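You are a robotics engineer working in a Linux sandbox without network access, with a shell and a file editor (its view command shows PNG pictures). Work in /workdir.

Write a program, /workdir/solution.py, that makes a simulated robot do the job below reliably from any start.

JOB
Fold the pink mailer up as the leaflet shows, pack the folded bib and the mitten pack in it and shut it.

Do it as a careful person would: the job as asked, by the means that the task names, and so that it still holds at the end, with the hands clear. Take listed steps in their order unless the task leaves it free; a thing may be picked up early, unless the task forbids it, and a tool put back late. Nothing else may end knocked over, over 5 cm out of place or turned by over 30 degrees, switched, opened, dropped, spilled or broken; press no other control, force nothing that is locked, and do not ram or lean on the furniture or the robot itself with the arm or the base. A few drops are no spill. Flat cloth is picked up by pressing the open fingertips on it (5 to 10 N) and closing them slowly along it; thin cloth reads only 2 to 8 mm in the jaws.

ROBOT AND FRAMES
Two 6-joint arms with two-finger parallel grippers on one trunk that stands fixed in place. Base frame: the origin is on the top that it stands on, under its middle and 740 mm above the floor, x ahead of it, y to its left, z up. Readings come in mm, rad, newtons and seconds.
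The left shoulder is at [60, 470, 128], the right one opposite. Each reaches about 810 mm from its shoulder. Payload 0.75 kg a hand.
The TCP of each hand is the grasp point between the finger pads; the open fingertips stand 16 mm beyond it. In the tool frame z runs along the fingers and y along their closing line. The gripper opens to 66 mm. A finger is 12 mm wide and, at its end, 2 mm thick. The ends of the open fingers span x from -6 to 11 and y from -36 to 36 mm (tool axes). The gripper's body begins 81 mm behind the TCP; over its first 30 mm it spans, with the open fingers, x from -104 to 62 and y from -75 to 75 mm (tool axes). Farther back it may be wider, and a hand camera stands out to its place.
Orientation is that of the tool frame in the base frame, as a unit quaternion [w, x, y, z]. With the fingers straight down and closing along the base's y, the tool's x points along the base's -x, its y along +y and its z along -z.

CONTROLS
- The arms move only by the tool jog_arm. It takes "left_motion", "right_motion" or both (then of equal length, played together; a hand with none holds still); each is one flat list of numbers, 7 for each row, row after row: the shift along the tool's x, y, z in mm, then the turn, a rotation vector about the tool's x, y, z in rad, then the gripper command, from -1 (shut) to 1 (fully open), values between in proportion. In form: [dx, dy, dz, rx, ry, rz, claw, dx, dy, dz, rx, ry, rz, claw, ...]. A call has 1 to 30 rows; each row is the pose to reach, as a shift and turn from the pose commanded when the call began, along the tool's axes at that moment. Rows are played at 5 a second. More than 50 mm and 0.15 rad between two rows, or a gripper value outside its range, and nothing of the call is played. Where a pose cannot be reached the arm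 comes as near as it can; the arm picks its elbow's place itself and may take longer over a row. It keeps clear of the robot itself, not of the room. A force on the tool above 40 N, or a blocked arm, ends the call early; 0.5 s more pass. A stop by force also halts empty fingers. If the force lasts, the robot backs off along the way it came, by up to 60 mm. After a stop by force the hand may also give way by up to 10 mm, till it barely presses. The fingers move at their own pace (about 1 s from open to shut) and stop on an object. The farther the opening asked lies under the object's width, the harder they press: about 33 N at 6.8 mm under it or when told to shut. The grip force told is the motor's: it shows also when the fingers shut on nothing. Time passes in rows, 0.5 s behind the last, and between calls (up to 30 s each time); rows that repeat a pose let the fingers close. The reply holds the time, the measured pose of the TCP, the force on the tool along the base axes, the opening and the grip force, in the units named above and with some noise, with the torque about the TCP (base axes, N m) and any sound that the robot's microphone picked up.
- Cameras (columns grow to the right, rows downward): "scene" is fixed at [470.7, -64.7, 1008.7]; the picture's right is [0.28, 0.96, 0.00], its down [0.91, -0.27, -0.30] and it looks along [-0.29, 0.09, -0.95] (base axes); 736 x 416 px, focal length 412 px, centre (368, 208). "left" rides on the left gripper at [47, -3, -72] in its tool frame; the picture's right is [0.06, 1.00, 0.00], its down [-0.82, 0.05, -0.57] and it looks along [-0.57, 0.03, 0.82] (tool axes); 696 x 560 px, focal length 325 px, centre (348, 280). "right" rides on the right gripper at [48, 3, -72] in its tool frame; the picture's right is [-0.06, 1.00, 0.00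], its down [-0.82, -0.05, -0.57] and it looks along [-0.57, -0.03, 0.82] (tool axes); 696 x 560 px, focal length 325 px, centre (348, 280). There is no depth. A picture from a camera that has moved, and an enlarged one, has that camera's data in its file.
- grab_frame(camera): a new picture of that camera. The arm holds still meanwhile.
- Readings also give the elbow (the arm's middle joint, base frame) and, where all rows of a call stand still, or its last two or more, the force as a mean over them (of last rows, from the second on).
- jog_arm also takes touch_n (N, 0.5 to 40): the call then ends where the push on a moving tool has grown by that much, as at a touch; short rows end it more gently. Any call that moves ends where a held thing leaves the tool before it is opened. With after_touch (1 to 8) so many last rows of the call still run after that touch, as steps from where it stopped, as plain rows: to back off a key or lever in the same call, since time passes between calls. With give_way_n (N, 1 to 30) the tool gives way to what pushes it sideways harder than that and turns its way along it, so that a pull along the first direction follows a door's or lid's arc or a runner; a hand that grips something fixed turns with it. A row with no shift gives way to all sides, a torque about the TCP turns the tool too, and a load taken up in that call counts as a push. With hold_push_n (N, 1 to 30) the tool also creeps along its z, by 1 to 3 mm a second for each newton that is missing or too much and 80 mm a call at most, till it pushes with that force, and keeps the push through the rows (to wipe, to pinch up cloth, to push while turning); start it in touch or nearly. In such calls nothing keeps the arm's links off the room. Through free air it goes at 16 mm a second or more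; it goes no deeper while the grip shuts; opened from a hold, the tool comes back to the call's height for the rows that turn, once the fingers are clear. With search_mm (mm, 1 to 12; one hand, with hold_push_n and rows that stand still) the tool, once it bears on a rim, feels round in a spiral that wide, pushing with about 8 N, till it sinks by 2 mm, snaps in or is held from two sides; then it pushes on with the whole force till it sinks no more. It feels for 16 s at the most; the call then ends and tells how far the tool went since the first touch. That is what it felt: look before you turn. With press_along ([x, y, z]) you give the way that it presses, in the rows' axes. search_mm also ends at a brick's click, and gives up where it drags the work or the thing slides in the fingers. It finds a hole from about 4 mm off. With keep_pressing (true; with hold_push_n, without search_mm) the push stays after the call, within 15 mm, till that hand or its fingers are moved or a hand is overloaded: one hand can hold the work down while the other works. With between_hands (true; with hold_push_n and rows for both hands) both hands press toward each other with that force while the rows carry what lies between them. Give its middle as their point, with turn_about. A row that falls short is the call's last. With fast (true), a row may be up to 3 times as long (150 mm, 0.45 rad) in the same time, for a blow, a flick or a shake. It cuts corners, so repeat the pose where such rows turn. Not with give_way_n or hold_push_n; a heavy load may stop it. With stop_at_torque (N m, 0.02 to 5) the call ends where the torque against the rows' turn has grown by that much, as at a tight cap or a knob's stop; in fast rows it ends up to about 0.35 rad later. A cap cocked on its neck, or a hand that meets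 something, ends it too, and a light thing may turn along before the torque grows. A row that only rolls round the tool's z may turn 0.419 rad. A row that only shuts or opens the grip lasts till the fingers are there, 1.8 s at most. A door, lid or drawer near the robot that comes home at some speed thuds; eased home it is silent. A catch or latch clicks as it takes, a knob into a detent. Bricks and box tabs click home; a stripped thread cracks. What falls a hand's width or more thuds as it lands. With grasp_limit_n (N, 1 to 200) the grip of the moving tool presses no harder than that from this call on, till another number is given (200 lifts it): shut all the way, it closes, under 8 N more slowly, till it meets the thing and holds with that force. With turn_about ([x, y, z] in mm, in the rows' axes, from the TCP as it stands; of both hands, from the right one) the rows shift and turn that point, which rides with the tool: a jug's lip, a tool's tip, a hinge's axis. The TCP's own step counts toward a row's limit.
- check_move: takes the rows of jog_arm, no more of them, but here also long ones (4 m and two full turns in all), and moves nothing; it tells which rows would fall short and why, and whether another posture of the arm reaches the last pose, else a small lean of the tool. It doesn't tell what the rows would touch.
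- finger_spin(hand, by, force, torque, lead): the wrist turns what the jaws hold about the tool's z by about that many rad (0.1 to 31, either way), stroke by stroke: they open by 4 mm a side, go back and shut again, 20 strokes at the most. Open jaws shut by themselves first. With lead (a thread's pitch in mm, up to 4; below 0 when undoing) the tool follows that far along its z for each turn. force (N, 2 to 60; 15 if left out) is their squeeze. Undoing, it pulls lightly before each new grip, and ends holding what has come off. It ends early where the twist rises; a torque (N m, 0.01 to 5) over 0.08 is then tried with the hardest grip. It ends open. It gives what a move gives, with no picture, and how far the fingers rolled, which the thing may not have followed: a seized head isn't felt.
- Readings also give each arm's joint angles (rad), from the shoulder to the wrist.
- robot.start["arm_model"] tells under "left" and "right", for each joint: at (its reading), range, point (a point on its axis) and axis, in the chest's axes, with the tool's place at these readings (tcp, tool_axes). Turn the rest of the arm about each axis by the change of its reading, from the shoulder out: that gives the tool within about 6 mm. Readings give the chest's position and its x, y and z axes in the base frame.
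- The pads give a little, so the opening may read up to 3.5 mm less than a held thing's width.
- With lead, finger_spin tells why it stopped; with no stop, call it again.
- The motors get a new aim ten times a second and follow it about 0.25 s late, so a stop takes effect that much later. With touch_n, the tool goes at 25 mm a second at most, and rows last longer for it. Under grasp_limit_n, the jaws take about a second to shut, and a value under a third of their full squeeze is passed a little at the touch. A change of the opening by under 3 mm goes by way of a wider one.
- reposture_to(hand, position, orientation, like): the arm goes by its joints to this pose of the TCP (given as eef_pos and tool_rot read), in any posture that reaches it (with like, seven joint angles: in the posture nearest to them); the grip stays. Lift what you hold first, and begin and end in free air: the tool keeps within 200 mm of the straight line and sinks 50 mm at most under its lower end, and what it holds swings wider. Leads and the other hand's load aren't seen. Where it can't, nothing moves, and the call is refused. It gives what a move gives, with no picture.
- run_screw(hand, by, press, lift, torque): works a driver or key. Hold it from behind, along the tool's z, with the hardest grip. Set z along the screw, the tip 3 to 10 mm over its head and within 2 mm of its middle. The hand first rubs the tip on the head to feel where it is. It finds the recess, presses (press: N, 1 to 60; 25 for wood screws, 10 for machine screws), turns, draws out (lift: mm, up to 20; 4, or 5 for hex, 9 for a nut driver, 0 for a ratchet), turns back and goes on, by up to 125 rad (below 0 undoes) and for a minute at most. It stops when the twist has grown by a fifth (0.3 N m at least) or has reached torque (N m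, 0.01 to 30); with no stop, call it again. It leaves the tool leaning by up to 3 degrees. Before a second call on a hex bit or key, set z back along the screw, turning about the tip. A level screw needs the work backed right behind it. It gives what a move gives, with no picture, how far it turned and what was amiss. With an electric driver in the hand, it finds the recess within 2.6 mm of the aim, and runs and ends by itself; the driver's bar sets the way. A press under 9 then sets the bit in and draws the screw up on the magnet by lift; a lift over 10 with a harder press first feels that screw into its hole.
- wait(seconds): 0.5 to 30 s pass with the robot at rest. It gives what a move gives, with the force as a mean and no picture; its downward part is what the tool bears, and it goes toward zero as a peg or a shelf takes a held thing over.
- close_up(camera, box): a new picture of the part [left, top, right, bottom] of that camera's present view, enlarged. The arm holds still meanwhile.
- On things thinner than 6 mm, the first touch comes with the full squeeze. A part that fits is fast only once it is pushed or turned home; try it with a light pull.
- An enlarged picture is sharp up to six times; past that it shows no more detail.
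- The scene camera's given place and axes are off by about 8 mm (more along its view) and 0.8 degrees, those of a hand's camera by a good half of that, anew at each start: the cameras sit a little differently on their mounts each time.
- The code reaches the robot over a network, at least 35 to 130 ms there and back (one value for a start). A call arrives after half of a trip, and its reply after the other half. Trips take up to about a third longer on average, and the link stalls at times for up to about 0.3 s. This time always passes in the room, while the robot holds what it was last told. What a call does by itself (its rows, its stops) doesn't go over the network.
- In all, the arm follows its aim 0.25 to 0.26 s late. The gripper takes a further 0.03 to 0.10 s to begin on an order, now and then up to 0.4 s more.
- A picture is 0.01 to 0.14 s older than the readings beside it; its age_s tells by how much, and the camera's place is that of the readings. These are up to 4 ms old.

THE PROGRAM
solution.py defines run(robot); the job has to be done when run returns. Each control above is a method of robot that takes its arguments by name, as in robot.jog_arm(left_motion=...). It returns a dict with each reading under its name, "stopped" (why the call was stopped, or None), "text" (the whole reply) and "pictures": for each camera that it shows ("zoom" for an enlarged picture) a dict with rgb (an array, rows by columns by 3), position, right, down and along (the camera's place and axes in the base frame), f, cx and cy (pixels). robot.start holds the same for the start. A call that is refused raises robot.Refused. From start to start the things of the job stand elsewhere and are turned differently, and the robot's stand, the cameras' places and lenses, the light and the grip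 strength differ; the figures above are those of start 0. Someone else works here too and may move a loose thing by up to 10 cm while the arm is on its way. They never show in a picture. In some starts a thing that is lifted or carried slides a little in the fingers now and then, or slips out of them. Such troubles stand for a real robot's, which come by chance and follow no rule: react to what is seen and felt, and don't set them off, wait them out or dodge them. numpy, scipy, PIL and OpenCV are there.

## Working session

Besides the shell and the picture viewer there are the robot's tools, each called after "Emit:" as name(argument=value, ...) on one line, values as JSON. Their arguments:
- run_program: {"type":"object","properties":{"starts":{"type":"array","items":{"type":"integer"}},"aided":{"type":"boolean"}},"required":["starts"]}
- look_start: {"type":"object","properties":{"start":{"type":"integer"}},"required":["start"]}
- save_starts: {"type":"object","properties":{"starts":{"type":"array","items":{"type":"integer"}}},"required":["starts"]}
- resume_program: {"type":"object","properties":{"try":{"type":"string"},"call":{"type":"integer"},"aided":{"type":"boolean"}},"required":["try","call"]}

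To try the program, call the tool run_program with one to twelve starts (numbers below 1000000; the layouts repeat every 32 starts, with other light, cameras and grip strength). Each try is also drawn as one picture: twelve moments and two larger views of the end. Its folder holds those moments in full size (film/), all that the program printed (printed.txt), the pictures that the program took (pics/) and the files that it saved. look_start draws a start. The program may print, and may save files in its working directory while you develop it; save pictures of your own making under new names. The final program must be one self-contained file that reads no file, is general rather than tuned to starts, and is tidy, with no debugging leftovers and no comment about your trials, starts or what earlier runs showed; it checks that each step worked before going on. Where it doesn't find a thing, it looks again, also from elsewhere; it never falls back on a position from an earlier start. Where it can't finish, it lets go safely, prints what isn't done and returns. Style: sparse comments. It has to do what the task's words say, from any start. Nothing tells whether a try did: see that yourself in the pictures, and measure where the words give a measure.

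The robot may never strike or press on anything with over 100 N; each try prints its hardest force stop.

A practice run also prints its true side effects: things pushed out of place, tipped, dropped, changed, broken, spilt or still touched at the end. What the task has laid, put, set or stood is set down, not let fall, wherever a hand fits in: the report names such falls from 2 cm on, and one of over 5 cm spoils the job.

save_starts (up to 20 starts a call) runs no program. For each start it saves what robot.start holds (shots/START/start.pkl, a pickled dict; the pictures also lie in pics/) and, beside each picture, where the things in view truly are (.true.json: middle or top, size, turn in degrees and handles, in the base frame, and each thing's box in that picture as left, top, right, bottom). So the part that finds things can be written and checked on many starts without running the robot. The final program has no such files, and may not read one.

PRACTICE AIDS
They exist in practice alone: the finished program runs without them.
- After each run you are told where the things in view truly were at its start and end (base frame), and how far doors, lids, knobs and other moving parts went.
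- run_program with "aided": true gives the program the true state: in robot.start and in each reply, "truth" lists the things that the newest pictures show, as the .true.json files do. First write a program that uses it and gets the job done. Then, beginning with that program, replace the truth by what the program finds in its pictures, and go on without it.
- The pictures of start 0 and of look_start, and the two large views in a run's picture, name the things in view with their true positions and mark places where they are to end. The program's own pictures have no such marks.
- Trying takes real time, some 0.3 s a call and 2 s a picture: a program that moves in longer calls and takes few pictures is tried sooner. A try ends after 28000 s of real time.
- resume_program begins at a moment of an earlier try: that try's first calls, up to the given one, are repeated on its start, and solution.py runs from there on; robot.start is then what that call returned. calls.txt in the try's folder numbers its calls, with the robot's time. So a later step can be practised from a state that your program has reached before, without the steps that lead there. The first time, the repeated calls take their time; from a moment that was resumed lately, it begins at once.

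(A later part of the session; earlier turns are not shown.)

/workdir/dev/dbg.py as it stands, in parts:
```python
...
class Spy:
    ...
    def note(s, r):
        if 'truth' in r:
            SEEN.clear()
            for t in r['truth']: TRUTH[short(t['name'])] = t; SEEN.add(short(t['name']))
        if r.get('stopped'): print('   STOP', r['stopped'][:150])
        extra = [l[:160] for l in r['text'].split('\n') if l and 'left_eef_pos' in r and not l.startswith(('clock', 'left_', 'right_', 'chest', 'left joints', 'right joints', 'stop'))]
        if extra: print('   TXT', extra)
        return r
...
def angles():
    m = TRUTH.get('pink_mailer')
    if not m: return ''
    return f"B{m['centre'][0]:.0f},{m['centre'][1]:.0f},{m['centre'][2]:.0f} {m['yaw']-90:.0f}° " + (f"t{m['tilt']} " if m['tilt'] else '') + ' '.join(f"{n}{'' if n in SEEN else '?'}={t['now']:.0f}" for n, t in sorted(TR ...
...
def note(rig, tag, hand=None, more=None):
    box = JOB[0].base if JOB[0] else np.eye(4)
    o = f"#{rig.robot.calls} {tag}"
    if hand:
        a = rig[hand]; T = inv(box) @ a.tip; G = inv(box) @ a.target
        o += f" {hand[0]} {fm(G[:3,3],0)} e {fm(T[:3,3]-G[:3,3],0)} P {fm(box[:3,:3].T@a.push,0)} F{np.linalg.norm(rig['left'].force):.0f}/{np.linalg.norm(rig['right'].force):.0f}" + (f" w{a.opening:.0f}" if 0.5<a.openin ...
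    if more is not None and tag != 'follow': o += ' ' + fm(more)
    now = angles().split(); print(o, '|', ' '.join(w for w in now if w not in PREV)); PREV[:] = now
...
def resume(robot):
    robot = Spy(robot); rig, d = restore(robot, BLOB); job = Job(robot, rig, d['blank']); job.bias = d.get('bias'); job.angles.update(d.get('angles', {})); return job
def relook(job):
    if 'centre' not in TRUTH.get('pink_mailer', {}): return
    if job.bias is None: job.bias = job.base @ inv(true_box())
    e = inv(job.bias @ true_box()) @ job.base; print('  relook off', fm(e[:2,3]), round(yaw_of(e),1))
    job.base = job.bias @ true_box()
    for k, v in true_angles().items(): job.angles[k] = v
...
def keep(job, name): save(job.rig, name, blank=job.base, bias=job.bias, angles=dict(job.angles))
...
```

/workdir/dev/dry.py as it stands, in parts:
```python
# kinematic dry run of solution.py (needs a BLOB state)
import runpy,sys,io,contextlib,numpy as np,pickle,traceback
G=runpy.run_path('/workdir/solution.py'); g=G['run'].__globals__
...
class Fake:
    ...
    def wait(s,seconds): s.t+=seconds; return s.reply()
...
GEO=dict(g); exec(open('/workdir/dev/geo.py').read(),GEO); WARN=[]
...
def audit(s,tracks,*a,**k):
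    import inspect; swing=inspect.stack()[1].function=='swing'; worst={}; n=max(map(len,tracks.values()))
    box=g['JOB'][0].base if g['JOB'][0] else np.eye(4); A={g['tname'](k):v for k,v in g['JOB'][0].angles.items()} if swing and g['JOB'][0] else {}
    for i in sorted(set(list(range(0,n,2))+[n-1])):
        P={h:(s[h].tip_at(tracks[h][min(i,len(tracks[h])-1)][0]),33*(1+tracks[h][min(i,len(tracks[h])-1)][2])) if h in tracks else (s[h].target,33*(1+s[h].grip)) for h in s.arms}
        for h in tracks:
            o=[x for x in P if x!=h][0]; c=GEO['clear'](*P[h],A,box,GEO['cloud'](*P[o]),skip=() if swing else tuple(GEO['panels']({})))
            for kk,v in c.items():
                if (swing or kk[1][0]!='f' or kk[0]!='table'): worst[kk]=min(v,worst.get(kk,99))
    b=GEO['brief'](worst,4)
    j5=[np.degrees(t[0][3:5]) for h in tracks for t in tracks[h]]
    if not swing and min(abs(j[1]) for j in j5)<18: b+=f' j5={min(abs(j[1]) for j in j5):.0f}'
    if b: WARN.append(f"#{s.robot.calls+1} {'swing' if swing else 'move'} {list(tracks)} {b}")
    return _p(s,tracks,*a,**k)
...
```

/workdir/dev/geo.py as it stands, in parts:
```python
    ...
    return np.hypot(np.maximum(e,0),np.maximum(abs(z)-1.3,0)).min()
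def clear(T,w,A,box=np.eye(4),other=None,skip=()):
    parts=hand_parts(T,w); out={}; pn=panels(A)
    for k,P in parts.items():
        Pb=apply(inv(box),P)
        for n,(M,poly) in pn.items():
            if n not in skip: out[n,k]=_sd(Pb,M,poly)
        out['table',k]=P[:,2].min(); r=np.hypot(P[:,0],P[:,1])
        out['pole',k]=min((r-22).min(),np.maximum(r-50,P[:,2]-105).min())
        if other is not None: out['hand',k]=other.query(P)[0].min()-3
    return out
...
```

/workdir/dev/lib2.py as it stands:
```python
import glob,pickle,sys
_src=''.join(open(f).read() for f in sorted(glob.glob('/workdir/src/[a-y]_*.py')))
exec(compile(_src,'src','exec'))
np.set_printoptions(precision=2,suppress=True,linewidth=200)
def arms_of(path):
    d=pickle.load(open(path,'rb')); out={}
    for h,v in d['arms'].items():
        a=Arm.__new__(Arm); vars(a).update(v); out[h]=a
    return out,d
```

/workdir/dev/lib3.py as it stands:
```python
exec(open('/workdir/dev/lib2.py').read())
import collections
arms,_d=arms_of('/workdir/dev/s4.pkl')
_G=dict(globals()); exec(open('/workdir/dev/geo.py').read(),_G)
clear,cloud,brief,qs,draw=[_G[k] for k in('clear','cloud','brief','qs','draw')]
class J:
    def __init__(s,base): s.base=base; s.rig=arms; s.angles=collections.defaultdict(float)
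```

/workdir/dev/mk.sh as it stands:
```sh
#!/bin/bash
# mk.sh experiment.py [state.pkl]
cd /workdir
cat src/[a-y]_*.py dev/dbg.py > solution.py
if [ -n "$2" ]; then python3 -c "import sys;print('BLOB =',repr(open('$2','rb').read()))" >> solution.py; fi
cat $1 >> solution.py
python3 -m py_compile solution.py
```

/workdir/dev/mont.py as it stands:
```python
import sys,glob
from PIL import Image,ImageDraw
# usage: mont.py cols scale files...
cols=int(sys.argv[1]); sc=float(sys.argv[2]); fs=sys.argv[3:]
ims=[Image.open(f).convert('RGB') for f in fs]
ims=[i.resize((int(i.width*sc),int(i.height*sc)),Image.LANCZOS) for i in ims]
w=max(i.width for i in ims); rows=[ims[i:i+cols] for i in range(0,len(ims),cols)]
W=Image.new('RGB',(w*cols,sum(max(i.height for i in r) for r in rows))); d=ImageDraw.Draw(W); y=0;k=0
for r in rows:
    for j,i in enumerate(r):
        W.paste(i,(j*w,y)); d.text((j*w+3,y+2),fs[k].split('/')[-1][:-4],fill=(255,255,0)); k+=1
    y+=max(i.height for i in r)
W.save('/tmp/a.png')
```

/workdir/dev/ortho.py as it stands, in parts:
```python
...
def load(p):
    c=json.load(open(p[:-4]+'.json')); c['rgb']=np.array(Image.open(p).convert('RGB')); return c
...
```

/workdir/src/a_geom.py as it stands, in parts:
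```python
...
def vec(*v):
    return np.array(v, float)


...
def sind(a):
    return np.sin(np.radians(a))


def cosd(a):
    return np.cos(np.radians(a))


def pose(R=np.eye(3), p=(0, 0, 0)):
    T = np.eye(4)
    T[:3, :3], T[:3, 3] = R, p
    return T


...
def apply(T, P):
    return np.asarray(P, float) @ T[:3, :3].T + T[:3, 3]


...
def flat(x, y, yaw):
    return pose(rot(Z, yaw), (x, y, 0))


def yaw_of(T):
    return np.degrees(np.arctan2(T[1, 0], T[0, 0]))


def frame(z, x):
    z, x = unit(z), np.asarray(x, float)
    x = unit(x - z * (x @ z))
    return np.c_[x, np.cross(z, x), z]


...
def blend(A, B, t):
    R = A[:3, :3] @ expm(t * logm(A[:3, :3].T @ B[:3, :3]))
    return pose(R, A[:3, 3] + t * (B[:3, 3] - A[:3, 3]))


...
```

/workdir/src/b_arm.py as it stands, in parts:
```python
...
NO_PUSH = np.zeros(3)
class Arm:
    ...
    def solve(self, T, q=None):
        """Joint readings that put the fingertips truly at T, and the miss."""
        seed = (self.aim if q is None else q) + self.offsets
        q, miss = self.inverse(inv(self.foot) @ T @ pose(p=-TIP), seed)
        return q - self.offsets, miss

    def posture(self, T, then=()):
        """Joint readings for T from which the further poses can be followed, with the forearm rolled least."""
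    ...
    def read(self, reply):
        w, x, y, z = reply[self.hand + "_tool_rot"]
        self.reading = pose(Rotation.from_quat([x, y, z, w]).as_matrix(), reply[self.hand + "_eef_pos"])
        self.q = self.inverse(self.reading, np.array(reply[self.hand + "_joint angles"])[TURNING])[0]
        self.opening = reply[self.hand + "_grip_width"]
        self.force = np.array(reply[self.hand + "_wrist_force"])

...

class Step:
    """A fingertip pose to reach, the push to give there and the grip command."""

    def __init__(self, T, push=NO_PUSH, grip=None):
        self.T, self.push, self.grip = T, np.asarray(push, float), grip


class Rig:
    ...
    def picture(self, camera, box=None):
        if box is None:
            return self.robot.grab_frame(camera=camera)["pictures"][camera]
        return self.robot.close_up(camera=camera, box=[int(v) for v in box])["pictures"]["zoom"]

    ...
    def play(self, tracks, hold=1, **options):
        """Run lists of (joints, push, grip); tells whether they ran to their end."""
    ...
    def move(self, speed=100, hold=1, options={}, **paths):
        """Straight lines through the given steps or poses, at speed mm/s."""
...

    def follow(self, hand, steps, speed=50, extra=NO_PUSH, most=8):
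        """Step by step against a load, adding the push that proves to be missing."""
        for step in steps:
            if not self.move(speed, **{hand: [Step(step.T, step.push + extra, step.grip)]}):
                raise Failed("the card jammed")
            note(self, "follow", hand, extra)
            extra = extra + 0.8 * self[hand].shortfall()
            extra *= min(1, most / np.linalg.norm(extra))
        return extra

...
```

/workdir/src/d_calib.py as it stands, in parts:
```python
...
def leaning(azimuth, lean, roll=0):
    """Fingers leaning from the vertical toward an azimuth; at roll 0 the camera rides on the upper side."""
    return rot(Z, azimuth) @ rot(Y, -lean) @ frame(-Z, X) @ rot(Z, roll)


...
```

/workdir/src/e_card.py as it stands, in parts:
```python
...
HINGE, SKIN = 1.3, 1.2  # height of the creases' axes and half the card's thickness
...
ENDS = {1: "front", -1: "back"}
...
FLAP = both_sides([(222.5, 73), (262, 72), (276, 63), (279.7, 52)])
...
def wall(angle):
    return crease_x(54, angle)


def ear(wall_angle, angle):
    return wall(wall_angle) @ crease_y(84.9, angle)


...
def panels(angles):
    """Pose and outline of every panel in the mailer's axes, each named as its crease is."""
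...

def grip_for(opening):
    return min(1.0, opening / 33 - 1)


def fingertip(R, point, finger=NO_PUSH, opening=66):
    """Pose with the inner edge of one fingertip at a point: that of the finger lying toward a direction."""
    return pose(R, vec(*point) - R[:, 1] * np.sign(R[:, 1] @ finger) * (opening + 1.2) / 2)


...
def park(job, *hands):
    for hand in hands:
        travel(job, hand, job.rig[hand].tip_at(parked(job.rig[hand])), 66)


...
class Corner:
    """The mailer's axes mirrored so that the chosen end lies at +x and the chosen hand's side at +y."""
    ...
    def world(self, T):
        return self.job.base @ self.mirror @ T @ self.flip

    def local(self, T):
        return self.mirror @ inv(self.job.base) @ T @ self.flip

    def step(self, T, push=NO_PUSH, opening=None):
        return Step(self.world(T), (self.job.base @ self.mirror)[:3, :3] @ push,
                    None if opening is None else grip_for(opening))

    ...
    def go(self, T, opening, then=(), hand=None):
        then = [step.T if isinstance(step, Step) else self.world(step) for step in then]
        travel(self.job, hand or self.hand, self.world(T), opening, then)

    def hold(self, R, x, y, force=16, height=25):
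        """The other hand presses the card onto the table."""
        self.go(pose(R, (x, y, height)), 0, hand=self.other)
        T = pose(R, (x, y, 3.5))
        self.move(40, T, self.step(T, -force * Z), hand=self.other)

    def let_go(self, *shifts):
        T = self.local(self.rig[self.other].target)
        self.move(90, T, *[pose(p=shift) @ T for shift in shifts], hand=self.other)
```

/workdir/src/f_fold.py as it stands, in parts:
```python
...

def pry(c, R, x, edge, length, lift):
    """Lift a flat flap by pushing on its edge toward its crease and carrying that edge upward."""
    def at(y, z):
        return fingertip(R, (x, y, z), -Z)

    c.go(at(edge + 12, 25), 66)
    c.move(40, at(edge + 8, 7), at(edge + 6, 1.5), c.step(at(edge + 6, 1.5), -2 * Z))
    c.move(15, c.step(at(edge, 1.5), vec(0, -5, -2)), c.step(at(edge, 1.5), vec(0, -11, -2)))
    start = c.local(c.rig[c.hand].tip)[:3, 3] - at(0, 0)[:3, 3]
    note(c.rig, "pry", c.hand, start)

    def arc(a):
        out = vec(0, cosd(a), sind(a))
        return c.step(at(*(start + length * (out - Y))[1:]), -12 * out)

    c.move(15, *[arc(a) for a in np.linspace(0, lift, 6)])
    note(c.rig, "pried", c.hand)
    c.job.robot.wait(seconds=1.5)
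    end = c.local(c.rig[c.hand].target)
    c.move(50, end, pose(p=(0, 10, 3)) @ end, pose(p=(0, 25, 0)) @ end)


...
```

View /workdir/start0/pics/000_scene.png

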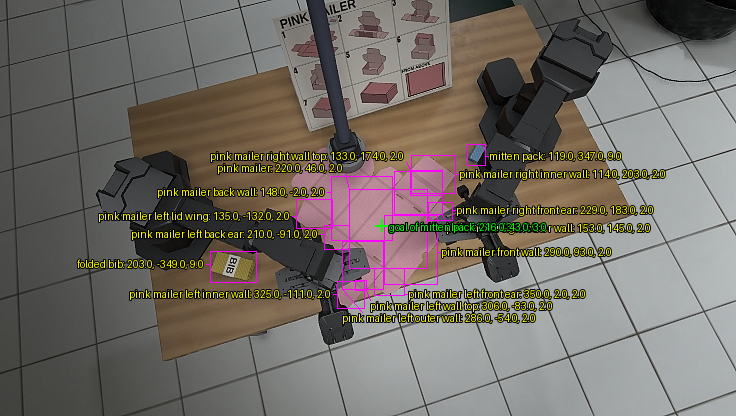

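```bash
cd /workdir; cp src/f_fold.py dev/f_fold_old.py; cat > dev/g5.py <<'E'
exec(open('/workdir/dev/lib3.py').read())
def ear_grip(w,e,skew,r=32,d=16):
    return ear(w,e)@pose(frame((-sind(skew),-cosd(skew),0),-X),(54+r,84.9+d,HINGE))
for base,end in((flat(205,0,0),-1),(flat(222,48,-50),-1),(flat(215,120,-30),-1),(flat(205,0,0),1)):
    c=Corner(J(base),'left',end); print('base',base[:2,3],round(yaw_of(base)),end); q=None
    for w in (0,25,50,75,100,125,150):
        e=np.interp(w,(0,45,90,120,150),(45,35,5,-12,-28))
        T=c.world(ear_grip(w,e,25)); nm=ENDS[end]
        A={nm:w,'R'+nm+'_ear':e}
        if end==1: A['back']=82
        q=arms['left'].posture(T) if q is None else arms['left'].solve(T,q)[0]
        lid=apply(base@panels(collections.defaultdict(float,back=w))['flap'][0],[(x,y,1) for x,y in FLAP]); 
        cl=clear(T,2.4,A,base,skip=('R'+nm+'_ear',))
        print(w,round(e),np.round(np.degrees(q)).astype(int),'lean',round(np.degrees(np.arccos(-T[2,2]))),brief(cl,14))
E
python3 dev/g5.py; python3 -c "
exec(open('/workdir/dev/lib3.py').read()); print(np.degrees(arms['left'].limits).round())"
```

```text
base [205.   0.] 0 -1
0 45 [  98    8  145   69  -36 -147] lean 50 table/f-tip:9 table/f-:12 back/f+tip:13
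25 39 [ 81   0 147  12 -14 -88] lean 46 back/f+tip:13
50 32 [ 65   2 147 -58 -29 -11] lean 51 back/f+tip:13
75 15 [ 58   8 151 -49 -48   1] lean 62 Rinner/cam:13 back/f+tip:13
100 -1 [ 57  11 152 -42 -53  23] lean 65 Rinner/cam:8 table/cam:10 back/f-tip:14
125 -15 [ 56   9 150 -46 -47  56] lean 61 back/f-tip:13
150 -28 [ 52   9 143 -70 -41 102] lean 55 back/f-tip:13 Rinner/rail:14
base [222.  48.] -50 -1
0 45 [ 30  11 140  80  48 105] lean 50 table/f-tip:9 table/f-:12 back/f+tip:13
25 39 [ 32  15 124  55  60 148] lean 46 back/f+tip:13
50 32 [ 32  24 110  48  77 174] lean 51 back/f+tip:13
75 15 [ 30  32 104  53  86 174] lean 62 Rinner/cam:13 back/f+tip:13
100 -1 [ 29  33 104  57  86 174] lean 65 Rinner/cam:8 table/cam:10 back/f-tip:14
125 -15 [ 30  33 102  56  83 174] lean 61 back/f-tip:13
150 -28 [ 33  34  96  48  84 174] lean 55 back/f-tip:13 Rinner/rail:14
base [215. 120.] -30 -1
0 45 [ 25  -6 166 103  42  92] lean 50 table/f-tip:9 table/f-:12 back/f+tip:13
25 39 [ 23  -4 152  67  50 143] lean 46 back/f+tip:13
50 32 [ 21   7 140  57  65 170] lean 51 back/f+tip:13
75 15 [ 16  16 136  60  74 174] lean 62 Rinner/cam:13 back/f+tip:13
100 -1 [ 15  18 136  64  75 174] lean 65 Rinner/cam:8 table/cam:10 back/f-tip:14
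125 -15 [ 17  17 134  64  71 174] lean 61 back/f-tip:13
150 -28 [ 21  17 128  56  70 174] lean 55 back/f-tip:13 Rinner/rail:14
base [205.   0.] 0 1
0 45 [ 35  27 108  63  60 -15] lean 50 table/f+tip:9 table/f+:12 front/f-tip:13
25 39 [ 40  16 123  74  40 -40] lean 46 front/f-tip:13
50 32 [ 46   9 135 109  28 -91] lean 51 front/f-tip:13
75 15 [  45   13  142  131   42 -142] lean 62 Rinner/cam:13 front/f-tip:13
100 -1 [  43   15  143  129   49 -172] lean 65 Rinner/cam:8 table/cam:10 front/f+tip:14
125 -15 [  46   12  143  128   43 -176] lean 61 front/f+tip:13
150 -28 [  54    8  144  141   30 -176] lean 55 Rlid_wing/bracket:8 front/f+tip:13 Rinner/rail:14
[[-175.  175.]
 [-104.   70.]
 [   2.  178.]
 [-175.  175.]
 [-105.  126.]
 [-175.  175.]]
```

```bash
cd /workdir; cat > dev/g5.py <<'E'
exec(open('/workdir/dev/lib3.py').read())
L=pickle.load(open('/workdir/dev/layouts.pkl','rb'))
print(L[0] if isinstance(L,list) else list(L.items())[0])
def ear_grip(w,e,skew,r=32,d=16):
    return ear(w,e)@pose(frame((-sind(skew),-cosd(skew),0),-X),(54+r,84.9+d,HINGE))
def E(w): return np.interp(w,(0,45,90,120,150),(45,35,5,-12,-28))
def branches(arm,T):
    out=[]
    for turn in (0,2,-2):
      for bend in (1.2,-.9):
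        for roll in (0,2,-2):
            q,m=arm.solve(T,np.r_[arm.zero[:3],turn,bend,roll])
            if m<1 and not any(abs(q-p).max()<.1 for p in out): out.append(q)
    return out
def trace(arm,Ts):
    res=[]
    for q in branches(arm,Ts[0]):
        Q=[q]; ok=True
        for A,B in zip(Ts,Ts[1:]):
            for t in (.33,.66,1):
                q,m=arm.solve(blend(A,B,t),q); Q.append(q); ok&=m<1
        if ok: res.append(np.degrees(Q))
    return res
def rng(Q): return ' '.join(f'{Q[0,j]:.0f}[{Q[:,j].min():.0f},{Q[:,j].max():.0f}]' for j in range(6))
if __name__=='__main__':
  for end,bases in((1,[(205,0,0),(205,0,-20),(205,0,-38),(205,60,-20),(260,-60,0),(260,-60,-30),(150,-90,0),(150,60,0),(287,60,-30)]),(-1,[(222,48,-50),(222,48,-60),(230,20,-55),(240,0,-50)])):
    for b in bases:
      c=Corner(J(flat(*b)),'left',end)
      print(end,b,[rng(Q) for Q in trace(arms['left'],[c.world(ear_grip(0,45,0))]+[c.world(ear_grip(w,E(w),25)) for w in range(0,151,25)])])
E
python3 dev/g5.py
```

```text
(0, {'box': (220.0, 46.0, 34.0), 'folded bib': (203.0, -349.0, 58.0), 'mitten pack': (119.0, 347.0, -138.0)})
1 (205, 0, 0) ['43[35,54] 15[8,27] 127[109,144] -94[-117,-39] -32[-62,-30] 149[-49,165]']
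1 (205, 0, -20) ['40[36,42] 27[17,42] 106[80,129] -117[-130,-85] -50[-82,-44] 156[-27,168]']
1 (205, 0, -38) ['41[35,42] 39[27,61] 82[42,109] -128[-135,-105] -67[-104,-59] 158[-18,173]']
1 (205, 60, -20) ['33[27,33] 22[13,37] 115[91,137] -117[-132,-89] -53[-82,-49] 148[-32,161]']
1 (260, -60, 0) []
1 (260, -60, -30) []
1 (150, -90, 0) ['60[50,73] 20[15,30] 119[103,134] -90[-112,-10] -22[-54,-19] 159[-63,173]']
1 (150, 60, 0) ['41[32,58] 4[-2,18] 144[127,160] -84[-114,-28] -33[-60,-33] 136[-58,155]']
1 (287, 60, -30) ['29[22,30] 39[27,60] 83[44,109] -129[-137,-108] -70[-105,-62] 155[-19,169]']
-1 (222, 48, -50) ['33[29,33] 19[11,34] 120[95,140] -131[-132,-100] -68[-89,-51] -47[-75,112]']
-1 (222, 48, -60) ['33[28,36] 25[17,41] 109[82,129] -137[-138,-112] -76[-98,-59] -49[-72,112]']
-1 (230, 20, -55) ['35[32,37] 25[16,41] 109[82,130] -133[-134,-105] -72[-94,-53] -45[-70,116]']
-1 (240, 0, -50) ['37[33,37] 25[15,41] 109[83,131] -130[-131,-99] -69[-90,-49] -42[-69,119]']
```

```bash
cd /workdir; python3 - <<'E'
s=open('src/f_fold.py').read()
s=s[:s.index('def pry(')]+'''def pry(c, R, x, edge, length, lift, speed=40):
    """Lift a flat flap by pushing on its edge toward its crease and carrying that edge upward."""
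    def at(y, z):
        return fingertip(R, (x, y, z), -Z)

    c.go(at(edge + 12, 25), 66)
    c.move(40, at(edge + 8, 7), at(edge + 6, 1.5), c.step(at(edge + 6, 1.5), -2 * Z))
    c.move(15, c.step(at(edge, 1.5), vec(0, -5, -2)), c.step(at(edge, 1.5), vec(0, -11, -2)))
    start = c.local(c.rig[c.hand].tip)[:3, 3] - at(0, 0)[:3, 3]
    note(c.rig, "pry", c.hand, start)

    def arc(a):
        out = vec(0, cosd(a), sind(a))
        return c.step(at(*(start + length * (out - Y))[1:]), -12 * out)

    c.move(speed, *[arc(a) for a in np.linspace(0, lift, 6)])
    note(c.rig, "pried", c.hand)
    c.job.robot.wait(seconds=1.5)
    end = c.local(c.rig[c.hand].target)
    c.move(50, end, pose(p=(0, 10, 3)) @ end, pose(p=(0, 25, 0)) @ end)


def ear_grip(angle, bend=None, skew=23, spot=(87, 104)):
    """Fingers on an ear from its free end; it bends as its wall turns, which keeps the hand off the table."""
    bend = np.interp(angle, (0, 45, 90, 120, 150), (45, 35, 5, -12, -28)) if bend is None else bend
    return ear(angle, bend) @ pose(frame((-sind(skew), -cosd(skew), 0), -X), (*spot, HINGE))


def turning(c, base, angle):
    return c.step(ear_grip(angle), -np.interp(angle, (0, 90, 150), (2, 3, 9)) * Z, base=base)


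def pinch_ear(c, then):
    """Slide a finger along the table under the pried-up ear, and shut."""
    def at(y, z):
        return fingertip(ear_grip(0, skew=0)[:3, :3], (80, y, z), -Z, 36)

    c.go(at(152, 22), 36, [ear_grip(0), *then])
    c.move(50, at(146, 6), c.step(at(145, 2.5), -Z))
    c.move(35, c.step(at(118, 2.5), -Z), ear_grip(0))
    note(c.rig, "under", c.hand)
    c.rig.grip(c.hand, 0)
    note(c.rig, "pinched", c.hand)


def roll_wall(c, stand, finish, top=150):
    """With an ear in the fingers: draw the mailer to a place, overfold the wall and set it upright."""
    job, start = c.job, c.job.base
    c.move(60, *[turning(c, blend(start, stand, t), 0) for t in (0.25, 0.5, 0.75, 1)])
    job.base = stand
    note(c.rig, "drawn", c.hand)
    for a in range(30, top + 1, 30):
        c.move(60, *[turning(c, stand, b) for b in (a - 20, a - 10, a)])
        note(c.rig, f"rolled{a}", c.hand)
    job.robot.wait(seconds=4)
    c.move(60, *[turning(c, stand, a) for a in np.linspace(top, 84, 7)])
    note(c.rig, "upright", c.hand)
    c.move(70, *[turning(c, blend(stand, finish, t), 84) for t in np.linspace(0, 1, 6)])
    job.base = finish
    note(c.rig, "drawn", c.hand)
    c.move(40, ear_grip(84))
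    c.rig.grip(c.hand, 30)
    c.move(80, ear_grip(84) @ pose(p=(0, 0, -60)))
    job.angles[ENDS[c.end]] = 84
'''
open('src/f_fold.py','w').write(s)
s=open('src/e_card.py').read()
s=s.replace('''    def step(self, T, push=NO_PUSH, opening=None):
        return Step(self.world(T), (self.job.base @ self.mirror)[:3, :3] @ push,
                    None if opening is None else grip_for(opening))''','''    def step(self, T, push=NO_PUSH, opening=None, base=None):
        axes = (self.job.base if base is None else base) @ self.mirror
        return Step(axes @ T @ self.flip, axes[:3, :3] @ push, None if opening is None else grip_for(opening))''')
s=s.replace('''def grip_for(opening):
    return min(1.0, opening / 33 - 1)


''','')
open('src/e_card.py','w').write(s)
s=open('src/b_arm.py').read()
s=s.replace('''class Step:''','''def grip_for(opening):
    return min(1.0, opening / 33 - 1)


class Step:''')
s=s.replace('''    def follow(self''','''    def grip(self, hand, opening, **options):
        arm = self[hand]
        self.play({hand: [(arm.aim, arm.push, grip_for(opening))]}, hold=2 + int(abs(arm.opening - opening) / 14), **options)
        return arm.opening

    def follow(self''')
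open('src/b_arm.py','w').write(s)
E
cat > dev/e20.py <<'E'
def run(robot):
    job=resume(robot); rig=job.rig; rig.picture('scene'); relook(job)
    B1,B0=flat(222,48,-52),flat(205,0,-10)
    c=Corner(job,'left',-1)
    c.hold(leaning(90,15,90),76,-30); relook(job)
    pry(c,leaning(-90,20,-90),78,135,50,40); note(rig,'off'); job.angles['left back ear']=20; relook(job)
    pinch_ear(c,[turning(c,B1,a) for a in (0,75,150)])
    c.let_go((0,0,25)); park(job,'right'); rig.picture('left'); rig.picture('scene')
    roll_wall(c,B1,B0); rig.picture('scene'); note(rig,'end'); relook(job); keep(job,'a2')
E
dev/mk.sh dev/e20.py runs/029_start4/a1.pkl; python3 dev/dry.py; python3 -c "
exec(open('/workdir/dev/lib3.py').read()); print(leaning(-90,20,90), leaning(-90,20,-90))"
```

```text
dry ok 24 moves 71 s

[[-1.   -0.    0.  ]
 [-0.    0.94 -0.34]
 [ 0.   -0.34 -0.94]] [[ 1.   -0.    0.  ]
 [ 0.   -0.94 -0.34]
 [ 0.    0.34 -0.94]]
```

```bash
cd /workdir; sed -i 's/leaning(-90,20,-90)/leaning(-90,20,90)/' dev/e20.py; dev/mk.sh dev/e20.py runs/029_start4/a1.pkl; python3 dev/dry.py
```

```text
dry ok 24 moves 73 s
```

Emit:
resume_program(try="029_start4", call=64, aided=true)

```text
start 4: the program ran to its end; ended at 251 s after 31 calls; force stops 0; side effects: none; picture: runs/030_start4/film.png
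truly, at the start (base frame, mm): pink mailer middle [192.0, -13.0, 2.0], turned 92.0 degrees; folded bib middle [209.0, -343.0, 9.0], turned 83.0 degrees; pink mailer inside top [188.0, -13.0, 3.0], turned 92.0 degrees; mitten pack middle [263.0, 398.0, 9.0], turned 37.0 degrees; pink mailer left front ear middle [280.0, -119.0, 2.0], turned to -0.0 degrees (shut 90.0, open 0.0); pink mailer front wall middle [277.0, -10.0, 2.0], turned to 0.0 degrees (shut 90.0, open 0.0); pink mailer left outer wall middle [197.0, -133.0, 2.0], turned to -0.0 degrees (shut 90.0, open 0.0); pink mailer left wall top middle [198.0, -168.0, 2.0], turned to 0.0 degrees (shut 90.0, open 0.0); pink mailer left inner wall middle [199.0, -202.0, 2.0], turned to 0.0 degrees (shut 90.0, open 0.0); pink mailer right front ear middle [272.0, 99.0, 2.0], turned to -0.0 degrees (shut 90.0, open 0.0); pink mailer right wall top middle [186.0, 141.0, 2.0], turned to 0.0 degrees (shut 90.0, open 0.0); pink mailer right outer wall middle [188.0, 107.0, 2.0], turned to -0.0 degrees (shut 90.0, open 0.0); pink mailer right inner wall middle [185.0, 176.0, 2.0], turned to 0.0 degrees (shut 90.0, open 0.0); pink mailer left back ear middle [112.0, -125.0, 2.0], turned to 0.0 degrees (shut 90.0, open 0.0); pink mailer back wall middle [107.0, -17.0, 2.0], turned to -0.0 degrees (shut 90.0, open 0.0); pink mailer right back ear middle [104.0, 92.0, 2.0], turned to 0.0 degrees (shut 90.0, open 0.0)
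truly, at the end (base frame, mm): pink mailer middle [189.0, -7.0, 2.0], turned 69.0 degrees; folded bib middle [209.0, -343.0, 9.0], turned 83.0 degrees; pink mailer inside top [185.0, -6.0, 3.0], turned 69.0 degrees; mitten pack middle [263.0, 398.0, 9.0], turned 37.0 degrees; pink mailer right back ear middle [173.0, 115.0, 31.0], turned to -1.4 degrees (shut 90.0, open 0.0); pink mailer right lid wing middle [159.0, 111.0, 116.0], turned to 0.1 degrees (shut 90.0, open 0.0); pink mailer right inner wall middle [256.0, 169.0, 3.0], turned to 0.0 degrees (shut 90.0, open 0.0); pink mailer right wall top middle [244.0, 137.0, 2.0], turned to 0.2 degrees (shut 90.0, open 0.0); pink mailer right outer wall middle [232.0, 105.0, 2.0], turned to 0.6 degrees (shut 90.0, open 0.0); pink mailer right front ear middle [306.0, 64.0, 2.0], turned to 1.3 degrees (shut 90.0, open 0.0); pink mailer back wall middle [134.0, 13.0, 33.0], turned to 82.0 degrees (shut 90.0, open 0.0); pink mailer lid middle [124.0, 18.0, 116.0], turned to -0.1 degrees (shut 90.0, open 0.0); pink mailer tuck flap middle [113.0, 22.0, 195.0], turned to 0.0 degrees (shut 90.0, open 0.0); pink mailer front wall middle [269.0, -38.0, 2.0], turned to 0.2 degrees (shut 90.0, open 0.0); pink mailer left lid wing middle [88.0, -76.0, 116.0], turned to 0.2 degrees (shut 90.0, open 0.0); pink mailer left back ear middle [92.0, -86.0, 31.0], turned to -10.1 degrees (shut 90.0, open 0.0)
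truly, parts that move: pink mailer left front ear turns from 90 (shut) to 0 (open) degrees: -0 at the start, -0 to 0.3 on the way, 0.3 at the end; pink mailer front wall turns from 90 (shut) to 0 (open) degrees: 0 at the start, 0 to 0.2 on the way, 0.2 at the end; pink mailer left outer wall turns from 90 (shut) to 0 (open) degrees: -0 at the start, -0 to 0.1 on the way, 0.1 at the end; pink mailer left wall top turns from 90 (shut) to 0 (open) degrees: 0 at the start, 0 to 0 on the way, -0 at the end; pink mailer left inner wall turns from 90 (shut) to 0 (open) degrees: 0 at the start, 0 to 0 on the way, -0 at the end; pink mailer right front ear turns from 90 (shut) to 0 (open) degrees: -0 at the start, -0 to 1.8 on the way, 1.3 at the end; pink mailer right wall top turns from 90 (shut) to 0 (open) degrees: 0 at the start, 0 to 0.2 on the way, 0.2 at the end; pink mailer right outer wall turns from 90 (shut) to 0 (open) degrees: -0 at the start, -0 to 2.1 on the way, 0.6 at the end
  relook off -0.7,-0.7 1.0
  relook off 0.0,0.0 0.0
#6 pry l -78,103,13 e -2,-4,-1 P 0,-11,-2 F12/21 1.6,130.9,0.9 | B222,45,2 -46° Rback_ear=6 Rfront_ear?=0
#7 pried l -78,88,45 e -7,-19,-4 P 0,-9,-8 F5/22 | B221,44,2 Rback_ear=61
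#9 off | Rback_ear=32
  relook off 0.6,3.5 0.0
#10 flip l -76,138,36 e -3,-1,-2 P 0,0,0 F4/22 0.1,0.0,0.5,0.9,0.7,1.1 | 
#13 under l -87,98,15 e 1,0,1 P 0,0,0 F5/20 w36 | 
#14 pinched l -87,98,15 e 1,0,1 P 0,0,0 F6/21 w2 | Rback_ear=45
#19 drawn l -87,98,15 e -1,-2,0 P 0,0,-2 F6/3 w2 | B221,49,2 -52° Rback_ear=44 Rfront_ear=0
#20 rolled30 l -77,100,28 e 0,1,-1 P 0,0,-2 F5/3 w2 | B223,49,2 -53° Rback_ear=38 back=28
#21 rolled60 l -64,102,34 e -1,0,-1 P 0,0,-3 F6/4 w2 | B223,48,2 Rback_ear=25 back=58
#22 rolled90 l -52,104,34 e -1,0,-1 P 0,0,-3 F5/3 w2 | Rback_ear=5 back=89
#23 rolled120 l -41,104,32 e -1,0,-1 P 0,0,-6 F4/3 w2 | B224,48,2 Rback_ear=-12 back=119
#24 rolled150 l -30,102,26 e -3,1,0 P 0,0,-9 F19/4 w3 | Lback_ear=-12 Rback_ear=-22 back=144
#26 upright l -54,104,34 e 0,1,-2 P 0,0,-3 F2/1 w2 | B224,48,4 t2 Lback_ear=-10 Rback_ear=9 Rfront_ear=2 Router=2 back=84
#27 drawn l -54,104,34 e -1,1,-2 P 0,0,-3 F4/2 w2 | B188,-6,3 -21° t1 Rback_ear=-1 Rfront_ear=1 Router=1
#31 end | B189,-7,2 back=82
  relook off 15.2,13.3 10.8
saved a2 at call 31
```

```bash
cd /workdir; ls runs/030_start4/pics runs/030_start4/film; tail -3 runs/030_start4/calls.txt; python3 dev/mont.py 2 0.9 runs/030_start4/pics/*left.png $(ls runs/030_start4/pics/*scene.png | tail -1)
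```

```text
runs/030_start4/film:
00_87s.png
01_99s.png
02_113s.png
03_126s.png
04_145s.png
05_162s.png
06_172s.png
07_185s.png
08_208s.png
09_220s.png
10_248s.png
11_251s.png

runs/030_start4/pics:
089_scene.json
089_scene.png
109_left.json
109_left.png
110_scene.json
110_scene.png
125_scene.json
125_scene.png
93 249.7 s jog_arm
94 251.3 s jog_arm
95 251.4 s grab_frame
```

View /tmp/a.png

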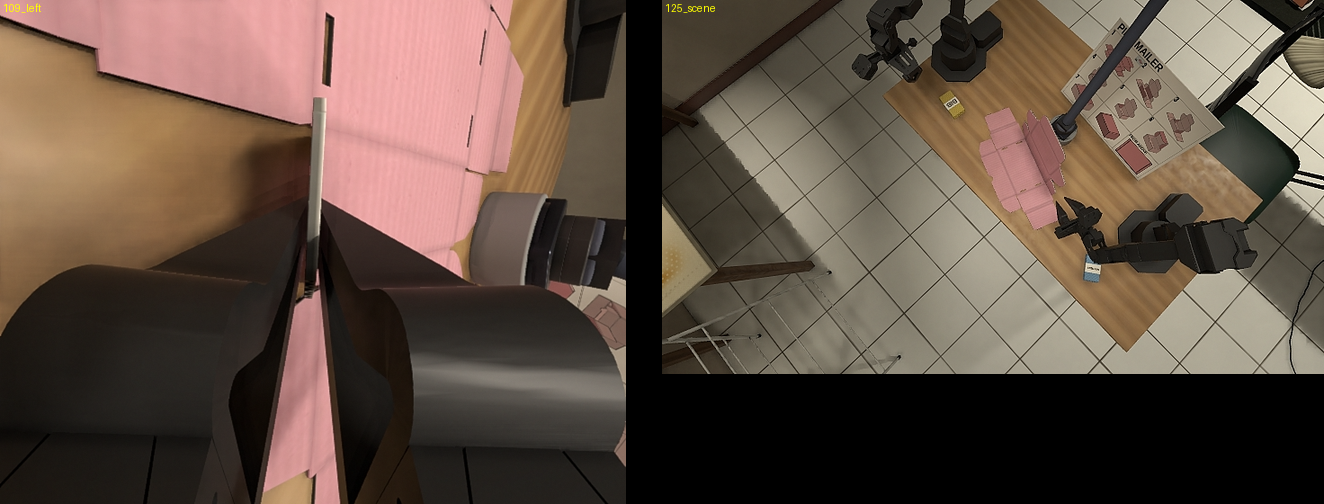

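```bash
cd /workdir; sed -i 's/def roll_wall(c, stand, finish, top=150)/def roll_wall(c, stand, finish, top=148)/; s/for a in range(30, top + 1, 30):/for a in np.linspace(30, top, 5):/' src/f_fold.py
cat > dev/e21.py <<'E'
def run(robot):
    job=resume(robot); rig=job.rig; rig.picture('scene'); relook(job)
    B0=flat(205,0,-10)
    c=Corner(job,'left',1)
    c.hold(leaning(90,15,-90),78,-30); relook(job)
    pry(c,leaning(-90,20,90),78,135,50,32); note(rig,'off'); job.angles['left front ear']=25; relook(job)
    pinch_ear(c,[turning(c,B0,a) for a in (0,75,150)])
    c.let_go((0,0,25)); park(job,'right')
    roll_wall(c,B0,B0); park(job,'left'); rig.picture('scene'); note(rig,'end'); relook(job); keep(job,'a3')
E
dev/mk.sh dev/e21.py runs/030_start4/a2.pkl; python3 dev/dry.py
```

```text
dry ok 27 moves 73 s
```

Emit:
resume_program(try="030_start4", call=95, aided=true)

```text
start 4: the program ran to its end; ended at 335 s after 34 calls; force stops 0; side effects: none; picture: runs/031_start4/film.png
truly, at the start (base frame, mm): pink mailer middle [192.0, -13.0, 2.0], turned 92.0 degrees; folded bib middle [209.0, -343.0, 9.0], turned 83.0 degrees; pink mailer inside top [188.0, -13.0, 3.0], turned 92.0 degrees; mitten pack middle [263.0, 398.0, 9.0], turned 37.0 degrees; pink mailer left front ear middle [280.0, -119.0, 2.0], turned to -0.0 degrees (shut 90.0, open 0.0); pink mailer front wall middle [277.0, -10.0, 2.0], turned to 0.0 degrees (shut 90.0, open 0.0); pink mailer left outer wall middle [197.0, -133.0, 2.0], turned to -0.0 degrees (shut 90.0, open 0.0); pink mailer left wall top middle [198.0, -168.0, 2.0], turned to 0.0 degrees (shut 90.0, open 0.0); pink mailer left inner wall middle [199.0, -202.0, 2.0], turned to 0.0 degrees (shut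 90.0, open 0.0); pink mailer right front ear middle [272.0, 99.0, 2.0], turned to -0.0 degrees (shut 90.0, open 0.0); pink mailer right wall top middle [186.0, 141.0, 2.0], turned to 0.0 degrees (shut 90.0, open 0.0); pink mailer right outer wall middle [188.0, 107.0, 2.0], turned to -0.0 degrees (shut 90.0, open 0.0); pink mailer right inner wall middle [185.0, 176.0, 2.0], turned to 0.0 degrees (shut 90.0, open 0.0); pink mailer left back ear middle [112.0, -125.0, 2.0], turned to 0.0 degrees (shut 90.0, open 0.0); pink mailer back wall middle [107.0, -17.0, 2.0], turned to -0.0 degrees (shut 90.0, open 0.0); pink mailer right back ear middle [104.0, 92.0, 2.0], turned to 0.0 degrees (shut 90.0, open 0.0)
truly, at the end (base frame, mm): pink mailer middle [212.0, -5.0, 2.0], turned 83.0 degrees; folded bib middle [209.0, -343.0, 9.0], turned 83.0 degrees; pink mailer inside top [209.0, -4.0, 3.0], turned 83.0 degrees; mitten pack middle [263.0, 398.0, 9.0], turned 37.0 degrees; pink mailer right inner wall middle [236.0, 183.0, 3.0], turned to 0.0 degrees (shut 90.0, open 0.0); pink mailer left inner wall middle [189.0, -192.0, 2.0], turned to 0.0 degrees (shut 90.0, open 0.0); pink mailer left front ear middle [259.0, -120.0, 31.0], turned to -7.3 degrees (shut 90.0, open 0.0); pink mailer right lid wing middle [148.0, 104.0, 115.0], turned to 0.1 degrees (shut 90.0, open 0.0); pink mailer right wall top middle [232.0, 149.0, 2.0], turned to 0.5 degrees (shut 90.0, open 0.0); pink mailer left wall top middle [193.0, -158.0, 2.0], turned to 0.1 degrees (shut 90.0, open 0.0); pink mailer right front ear middle [282.0, 96.0, 31.0], turned to 0.3 degrees (shut 90.0, open 0.0); pink mailer left lid wing middle [124.0, -95.0, 115.0], turned to 0.1 degrees (shut 90.0, open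 0.0); pink mailer left outer wall middle [198.0, -124.0, 2.0], turned to 0.0 degrees (shut 90.0, open 0.0); pink mailer right outer wall middle [227.0, 114.0, 2.0], turned to 0.4 degrees (shut 90.0, open 0.0); pink mailer right back ear middle [166.0, 111.0, 31.0], turned to -1.8 degrees (shut 90.0, open 0.0); pink mailer left back ear middle [136.0, -104.0, 30.0], turned to -9.8 degrees (shut 90.0, open 0.0)
truly, parts that move: pink mailer left front ear turns from 90 (shut) to 0 (open) degrees: -0 at the start, -20.3 to 0.3 on the way, -7.3 at the end; pink mailer front wall turns from 90 (shut) to 0 (open) degrees: 0 at the start, 0 to 145.6 on the way, 84 at the end; pink mailer left outer wall turns from 90 (shut) to 0 (open) degrees: -0 at the start, -0.1 to 0.2 on the way, 0 at the end; pink mailer left wall top turns from 90 (shut) to 0 (open) degrees: 0 at the start, 0 to 0.2 on the way, 0.1 at the end; pink mailer left inner wall turns from 90 (shut) to 0 (open) degrees: 0 at the start, 0 to 0 on the way, 0 at the end; pink mailer right front ear turns from 90 (shut) to 0 (open) degrees: -0 at the start, -26.5 to 44.7 on the way, 0.3 at the end; pink mailer right wall top turns from 90 (shut) to 0 (open) degrees: 0 at the start, 0 to 0.5 on the way, 0.5 at the end; pink mailer right outer wall turns from 90 (shut) to 0 (open) degrees: -0 at the start, -0 to 2.3 on the way, 0.4 at the end
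   TXT ['taken']
  relook off 0.6,1.3 0.0
  relook off 0.0,0.0 0.0
#6 flip l 82,120,35 e 0,0,0 P 0,0,0 F6/17 0.0,-0.4,0.6,-1.6,-1.4,0.5 | B188,-9,2 -21° Lback_ear=-10 Rback_ear=-2 Rfront_ear=1 Router=1 back=80
#9 pry l 78,103,13 e -2,-4,-1 P 0,-11,-2 F14/21 -1.6,130.9,0.4 | B187,-11,2
#10 pried l 78,92,38 e -1,-1,0 P 0,-10,-6 F14/23 | B186,-12,2 -22° Rfront_ear=33
#12 off | Rfront_ear=16
  relook off 0.4,4.5 1.0
#13 flip l 84,137,37 e 1,0,0 P 0,0,0 F2/22 0.0,0.1,-0.1,1.7,1.0,-1.5 | 
#16 under l 87,98,15 e 1,1,1 P 0,0,0 F6/22 w36 | Rfront_ear=23
#17 pinched l 87,98,15 e 2,1,0 P 0,0,0 F6/22 w2 | Rfront_ear=44
#20 drawn l 87,98,15 e 0,-1,1 P 0,0,-2 F7/3 w2 | B205,-1,2 -10° back=79
#21 rolled30.0 l 77,100,28 e 0,1,1 P 0,0,-2 F5/3 w2 | B207,-1,2 -9° Lback_ear?=-10 Rfront_ear=38 front=29
#22 rolled59.5 l 64,102,34 e 1,0,2 P 0,0,-3 F7/3 w2 | -10° Rfront_ear=25 front=57
#23 rolled89.0 l 53,104,34 e 0,-1,2 P 0,0,-3 F11/3 w2 | B206,-1,2 Rfront_ear=5 front=87
#24 rolled118.5 l 41,104,32 e -1,-1,2 P 0,0,-6 F5/3 w2 | B206,-2,2 -11° Rfront_ear=-11 front=118
#25 rolled148.0 l 31,102,26 e 1,0,3 P 0,0,-9 F10/2 w3 | B206,-1,2 Lfront_ear=-10 Rfront_ear=-24 front=143
#27 upright l 54,104,34 e 2,1,1 P 0,0,-3 F3/1 w2 | B212,-3,5 -9° t2 Lfront_ear=-7 Rfront_ear=8 Router=2 Rtop=0 front=85
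#28 drawn l 54,104,34 e 2,1,1 P 0,0,-3 F4/1 w2 | 
#32 flip l 18,410,228 e 1,0,0 P 0,0,0 F3/3 w30 0.1,0.3,0.1,-0.6,-1.3,0.2 | B212,-5,2 -7° Lback_ear=-10 back?=78 front?=84
#34 end | 
  relook off -4.6,4.4 -3.2
saved a3 at call 34
```

```bash
cd /workdir; cat >> src/f_fold.py <<'E'


def fold_ear(c):
    """One finger sweeps an ear round its crease, then both squeeze it against its wall."""
    panel, R = wall(c.job.angles[ENDS[c.end]]), frame((-sind(23), -cosd(23), 0), -X)

    def at(y, z, opening=66):
        return panel @ fingertip(R, (86, y, z), Z, opening)

    sweep = [at(84.9 + 37 * cosd(a), HINGE + 37 * sind(a)) for a in range(0, 121, 20)]
    squeeze = at(60, 12.5, 12)
    c.go(at(150, -30), 66, [sweep[0], squeeze])
    c.move(70, at(116, -28))
    c.move(50, *sweep, squeeze)
    note(c.rig, "swept", c.hand)
    c.rig.grip(c.hand, 12)
    c.job.robot.wait(seconds=4)
    note(c.rig, "squeezed", c.hand)
    c.rig.grip(c.hand, 60)
    c.move(80, squeeze @ pose(p=(0, 0, -60)))
    c.job.angles[f"{c.hand} {ENDS[c.end]} ear"] = 88
E
python3 - <<'E'
s=open('/workdir/dev/dry.py').read()
s=s.replace("if swing and g['JOB'][0] else {}","if g['JOB'][0] else {}")
s=s.replace("skip=() if swing else tuple(GEO['panels']({})))","skip=())")
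s=s.replace("if (swing or kk[1][0]!='f' or kk[0]!='table'):","if (swing or kk[1][0]!='f' or kk[0] in('pole','hand','lid','Rlid_wing','Llid_wing','tuck_flap')) and not (not swing and kk[0] in g['TOUCH']):")
s=s.replace("b=GEO['brief'](worst,4)","b=GEO['brief'](worst,int(os.environ.get('LIM',4)))").replace("import runpy,","import os,runpy,")
s=s.replace("    if b: WARN","    Q=np.degrees([t[0] for h in tracks for t in tracks[h]]); m=np.minimum(Q-np.degrees(s['left'].limits[:,0]),np.degrees(s['left'].limits[:,1])-Q).min(0)\n    if m.min()<6: b+=f' limit j{m.argmin()+1} {m.min():.0f}'\n    if b: WARN")
open('/workdir/dev/dry.py','w').write(s)
E
echo "TOUCH = set()" >> dev/dbg.py
cat > dev/e22.py <<'E'
def run(robot):
    job=resume(robot); rig=job.rig; rig.picture('scene'); relook(job)
    for hand in ('right','left'):
        c=Corner(job,hand,1)
        c.hold(leaning(100,20,-90),10,-10,13); relook(job)
        for end in (1,-1):
            fold_ear(Corner(job,hand,end)); note(rig,'done'); relook(job)
        c.let_go((0,0,80)); park(job,'left','right')
    rig.picture('scene'); note(rig,'end'); relook(job); keep(job,'a4')
E
dev/mk.sh dev/e22.py runs/031_start4/a3.pkl; LIM=8 python3 dev/dry.py; tail -1 runs/031_start4/calls.txt
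```

```text
dry ok 39 moves 116 s
#7 swing ['right'] table/cam:1
#8 move ['right'] table/cam:2
#9 move ['right'] table/cam:3
#14 swing ['right'] table/cam:-7 Lback_ear/f-:-5 Lback_ear/f+tip:-3 Llid_wing/f+:0 Llid_wing/f+tip:2 back/f+tip:4 Lfront_ear/f-tip:5 table/f+tip:8
#15 move ['right'] table/cam:-7
#16 move ['right'] table/cam:-5 Llid_wing/bracket:8
#17 move ['right'] Llid_wing/f+:3 lid/f+:5 table/cam:7
#19 move ['right'] table/cam:7 Llid_wing/bracket:8
#29 swing ['left'] table/cam:1
#31 move ['left'] table/cam:2
#32 move ['left'] table/cam:3 Rinner/cam:7
#39 swing ['left'] table/cam:-7 table/f-tip:8
#40 move ['left'] table/cam:-7
#41 move ['left'] table/cam:-5 Rlid_wing/bracket:8
#42 move ['left'] Rlid_wing/f-:3 lid/f-:5 table/cam:7
#44 move ['left'] table/cam:7 Rlid_wing/bracket:8
129 335.2 s grab_frame
```

```bash
cd /workdir; python3 - <<'E'
s=open('src/f_fold.py').read()
s=s[:s.index('def fold_ear')]+'''def fold_ear(c):
    """One finger sweeps an ear round its crease, then both squeeze it against its wall."""
    panel, R = wall(c.job.angles[ENDS[c.end]]), frame((-sind(25), -cosd(25), 0), -X)

    def at(y, depth):
        return fingertip(wall(90)[:3, :3] @ R, (apply(panel, (90, y, depth))[0], y, 38), -X)

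    sweep = [at(84.9 + 37 * cosd(a), HINGE + 37 * sind(a)) for a in range(0, 121, 20)]
    squeeze = panel @ pose(R, (86, 62, 5.5))
    c.go(at(160, -32), 66, [sweep[0], squeeze])
    c.move(70, at(116, -28))
    c.move(50, *sweep, squeeze)
    note(c.rig, "swept", c.hand)
    c.rig.grip(c.hand, 11)
    c.job.robot.wait(seconds=4)
    note(c.rig, "squeezed", c.hand)
    c.rig.grip(c.hand, 60)
    c.move(80, squeeze @ pose(p=(0, 0, -80)))
    c.job.angles[f"{c.hand} {ENDS[c.end]} ear"] = 88
'''
open('src/f_fold.py','w').write(s)
E
dev/mk.sh dev/e22.py runs/031_start4/a3.pkl; LIM=7 python3 dev/dry.py
```

```text
dry ok 41 moves 123 s
#15 swing ['right']  limit j3 4
#19 move ['right'] Llid_wing/f+:3 lid/f+:4
#44 move ['left'] Rlid_wing/f-:3 lid/f-:4
```

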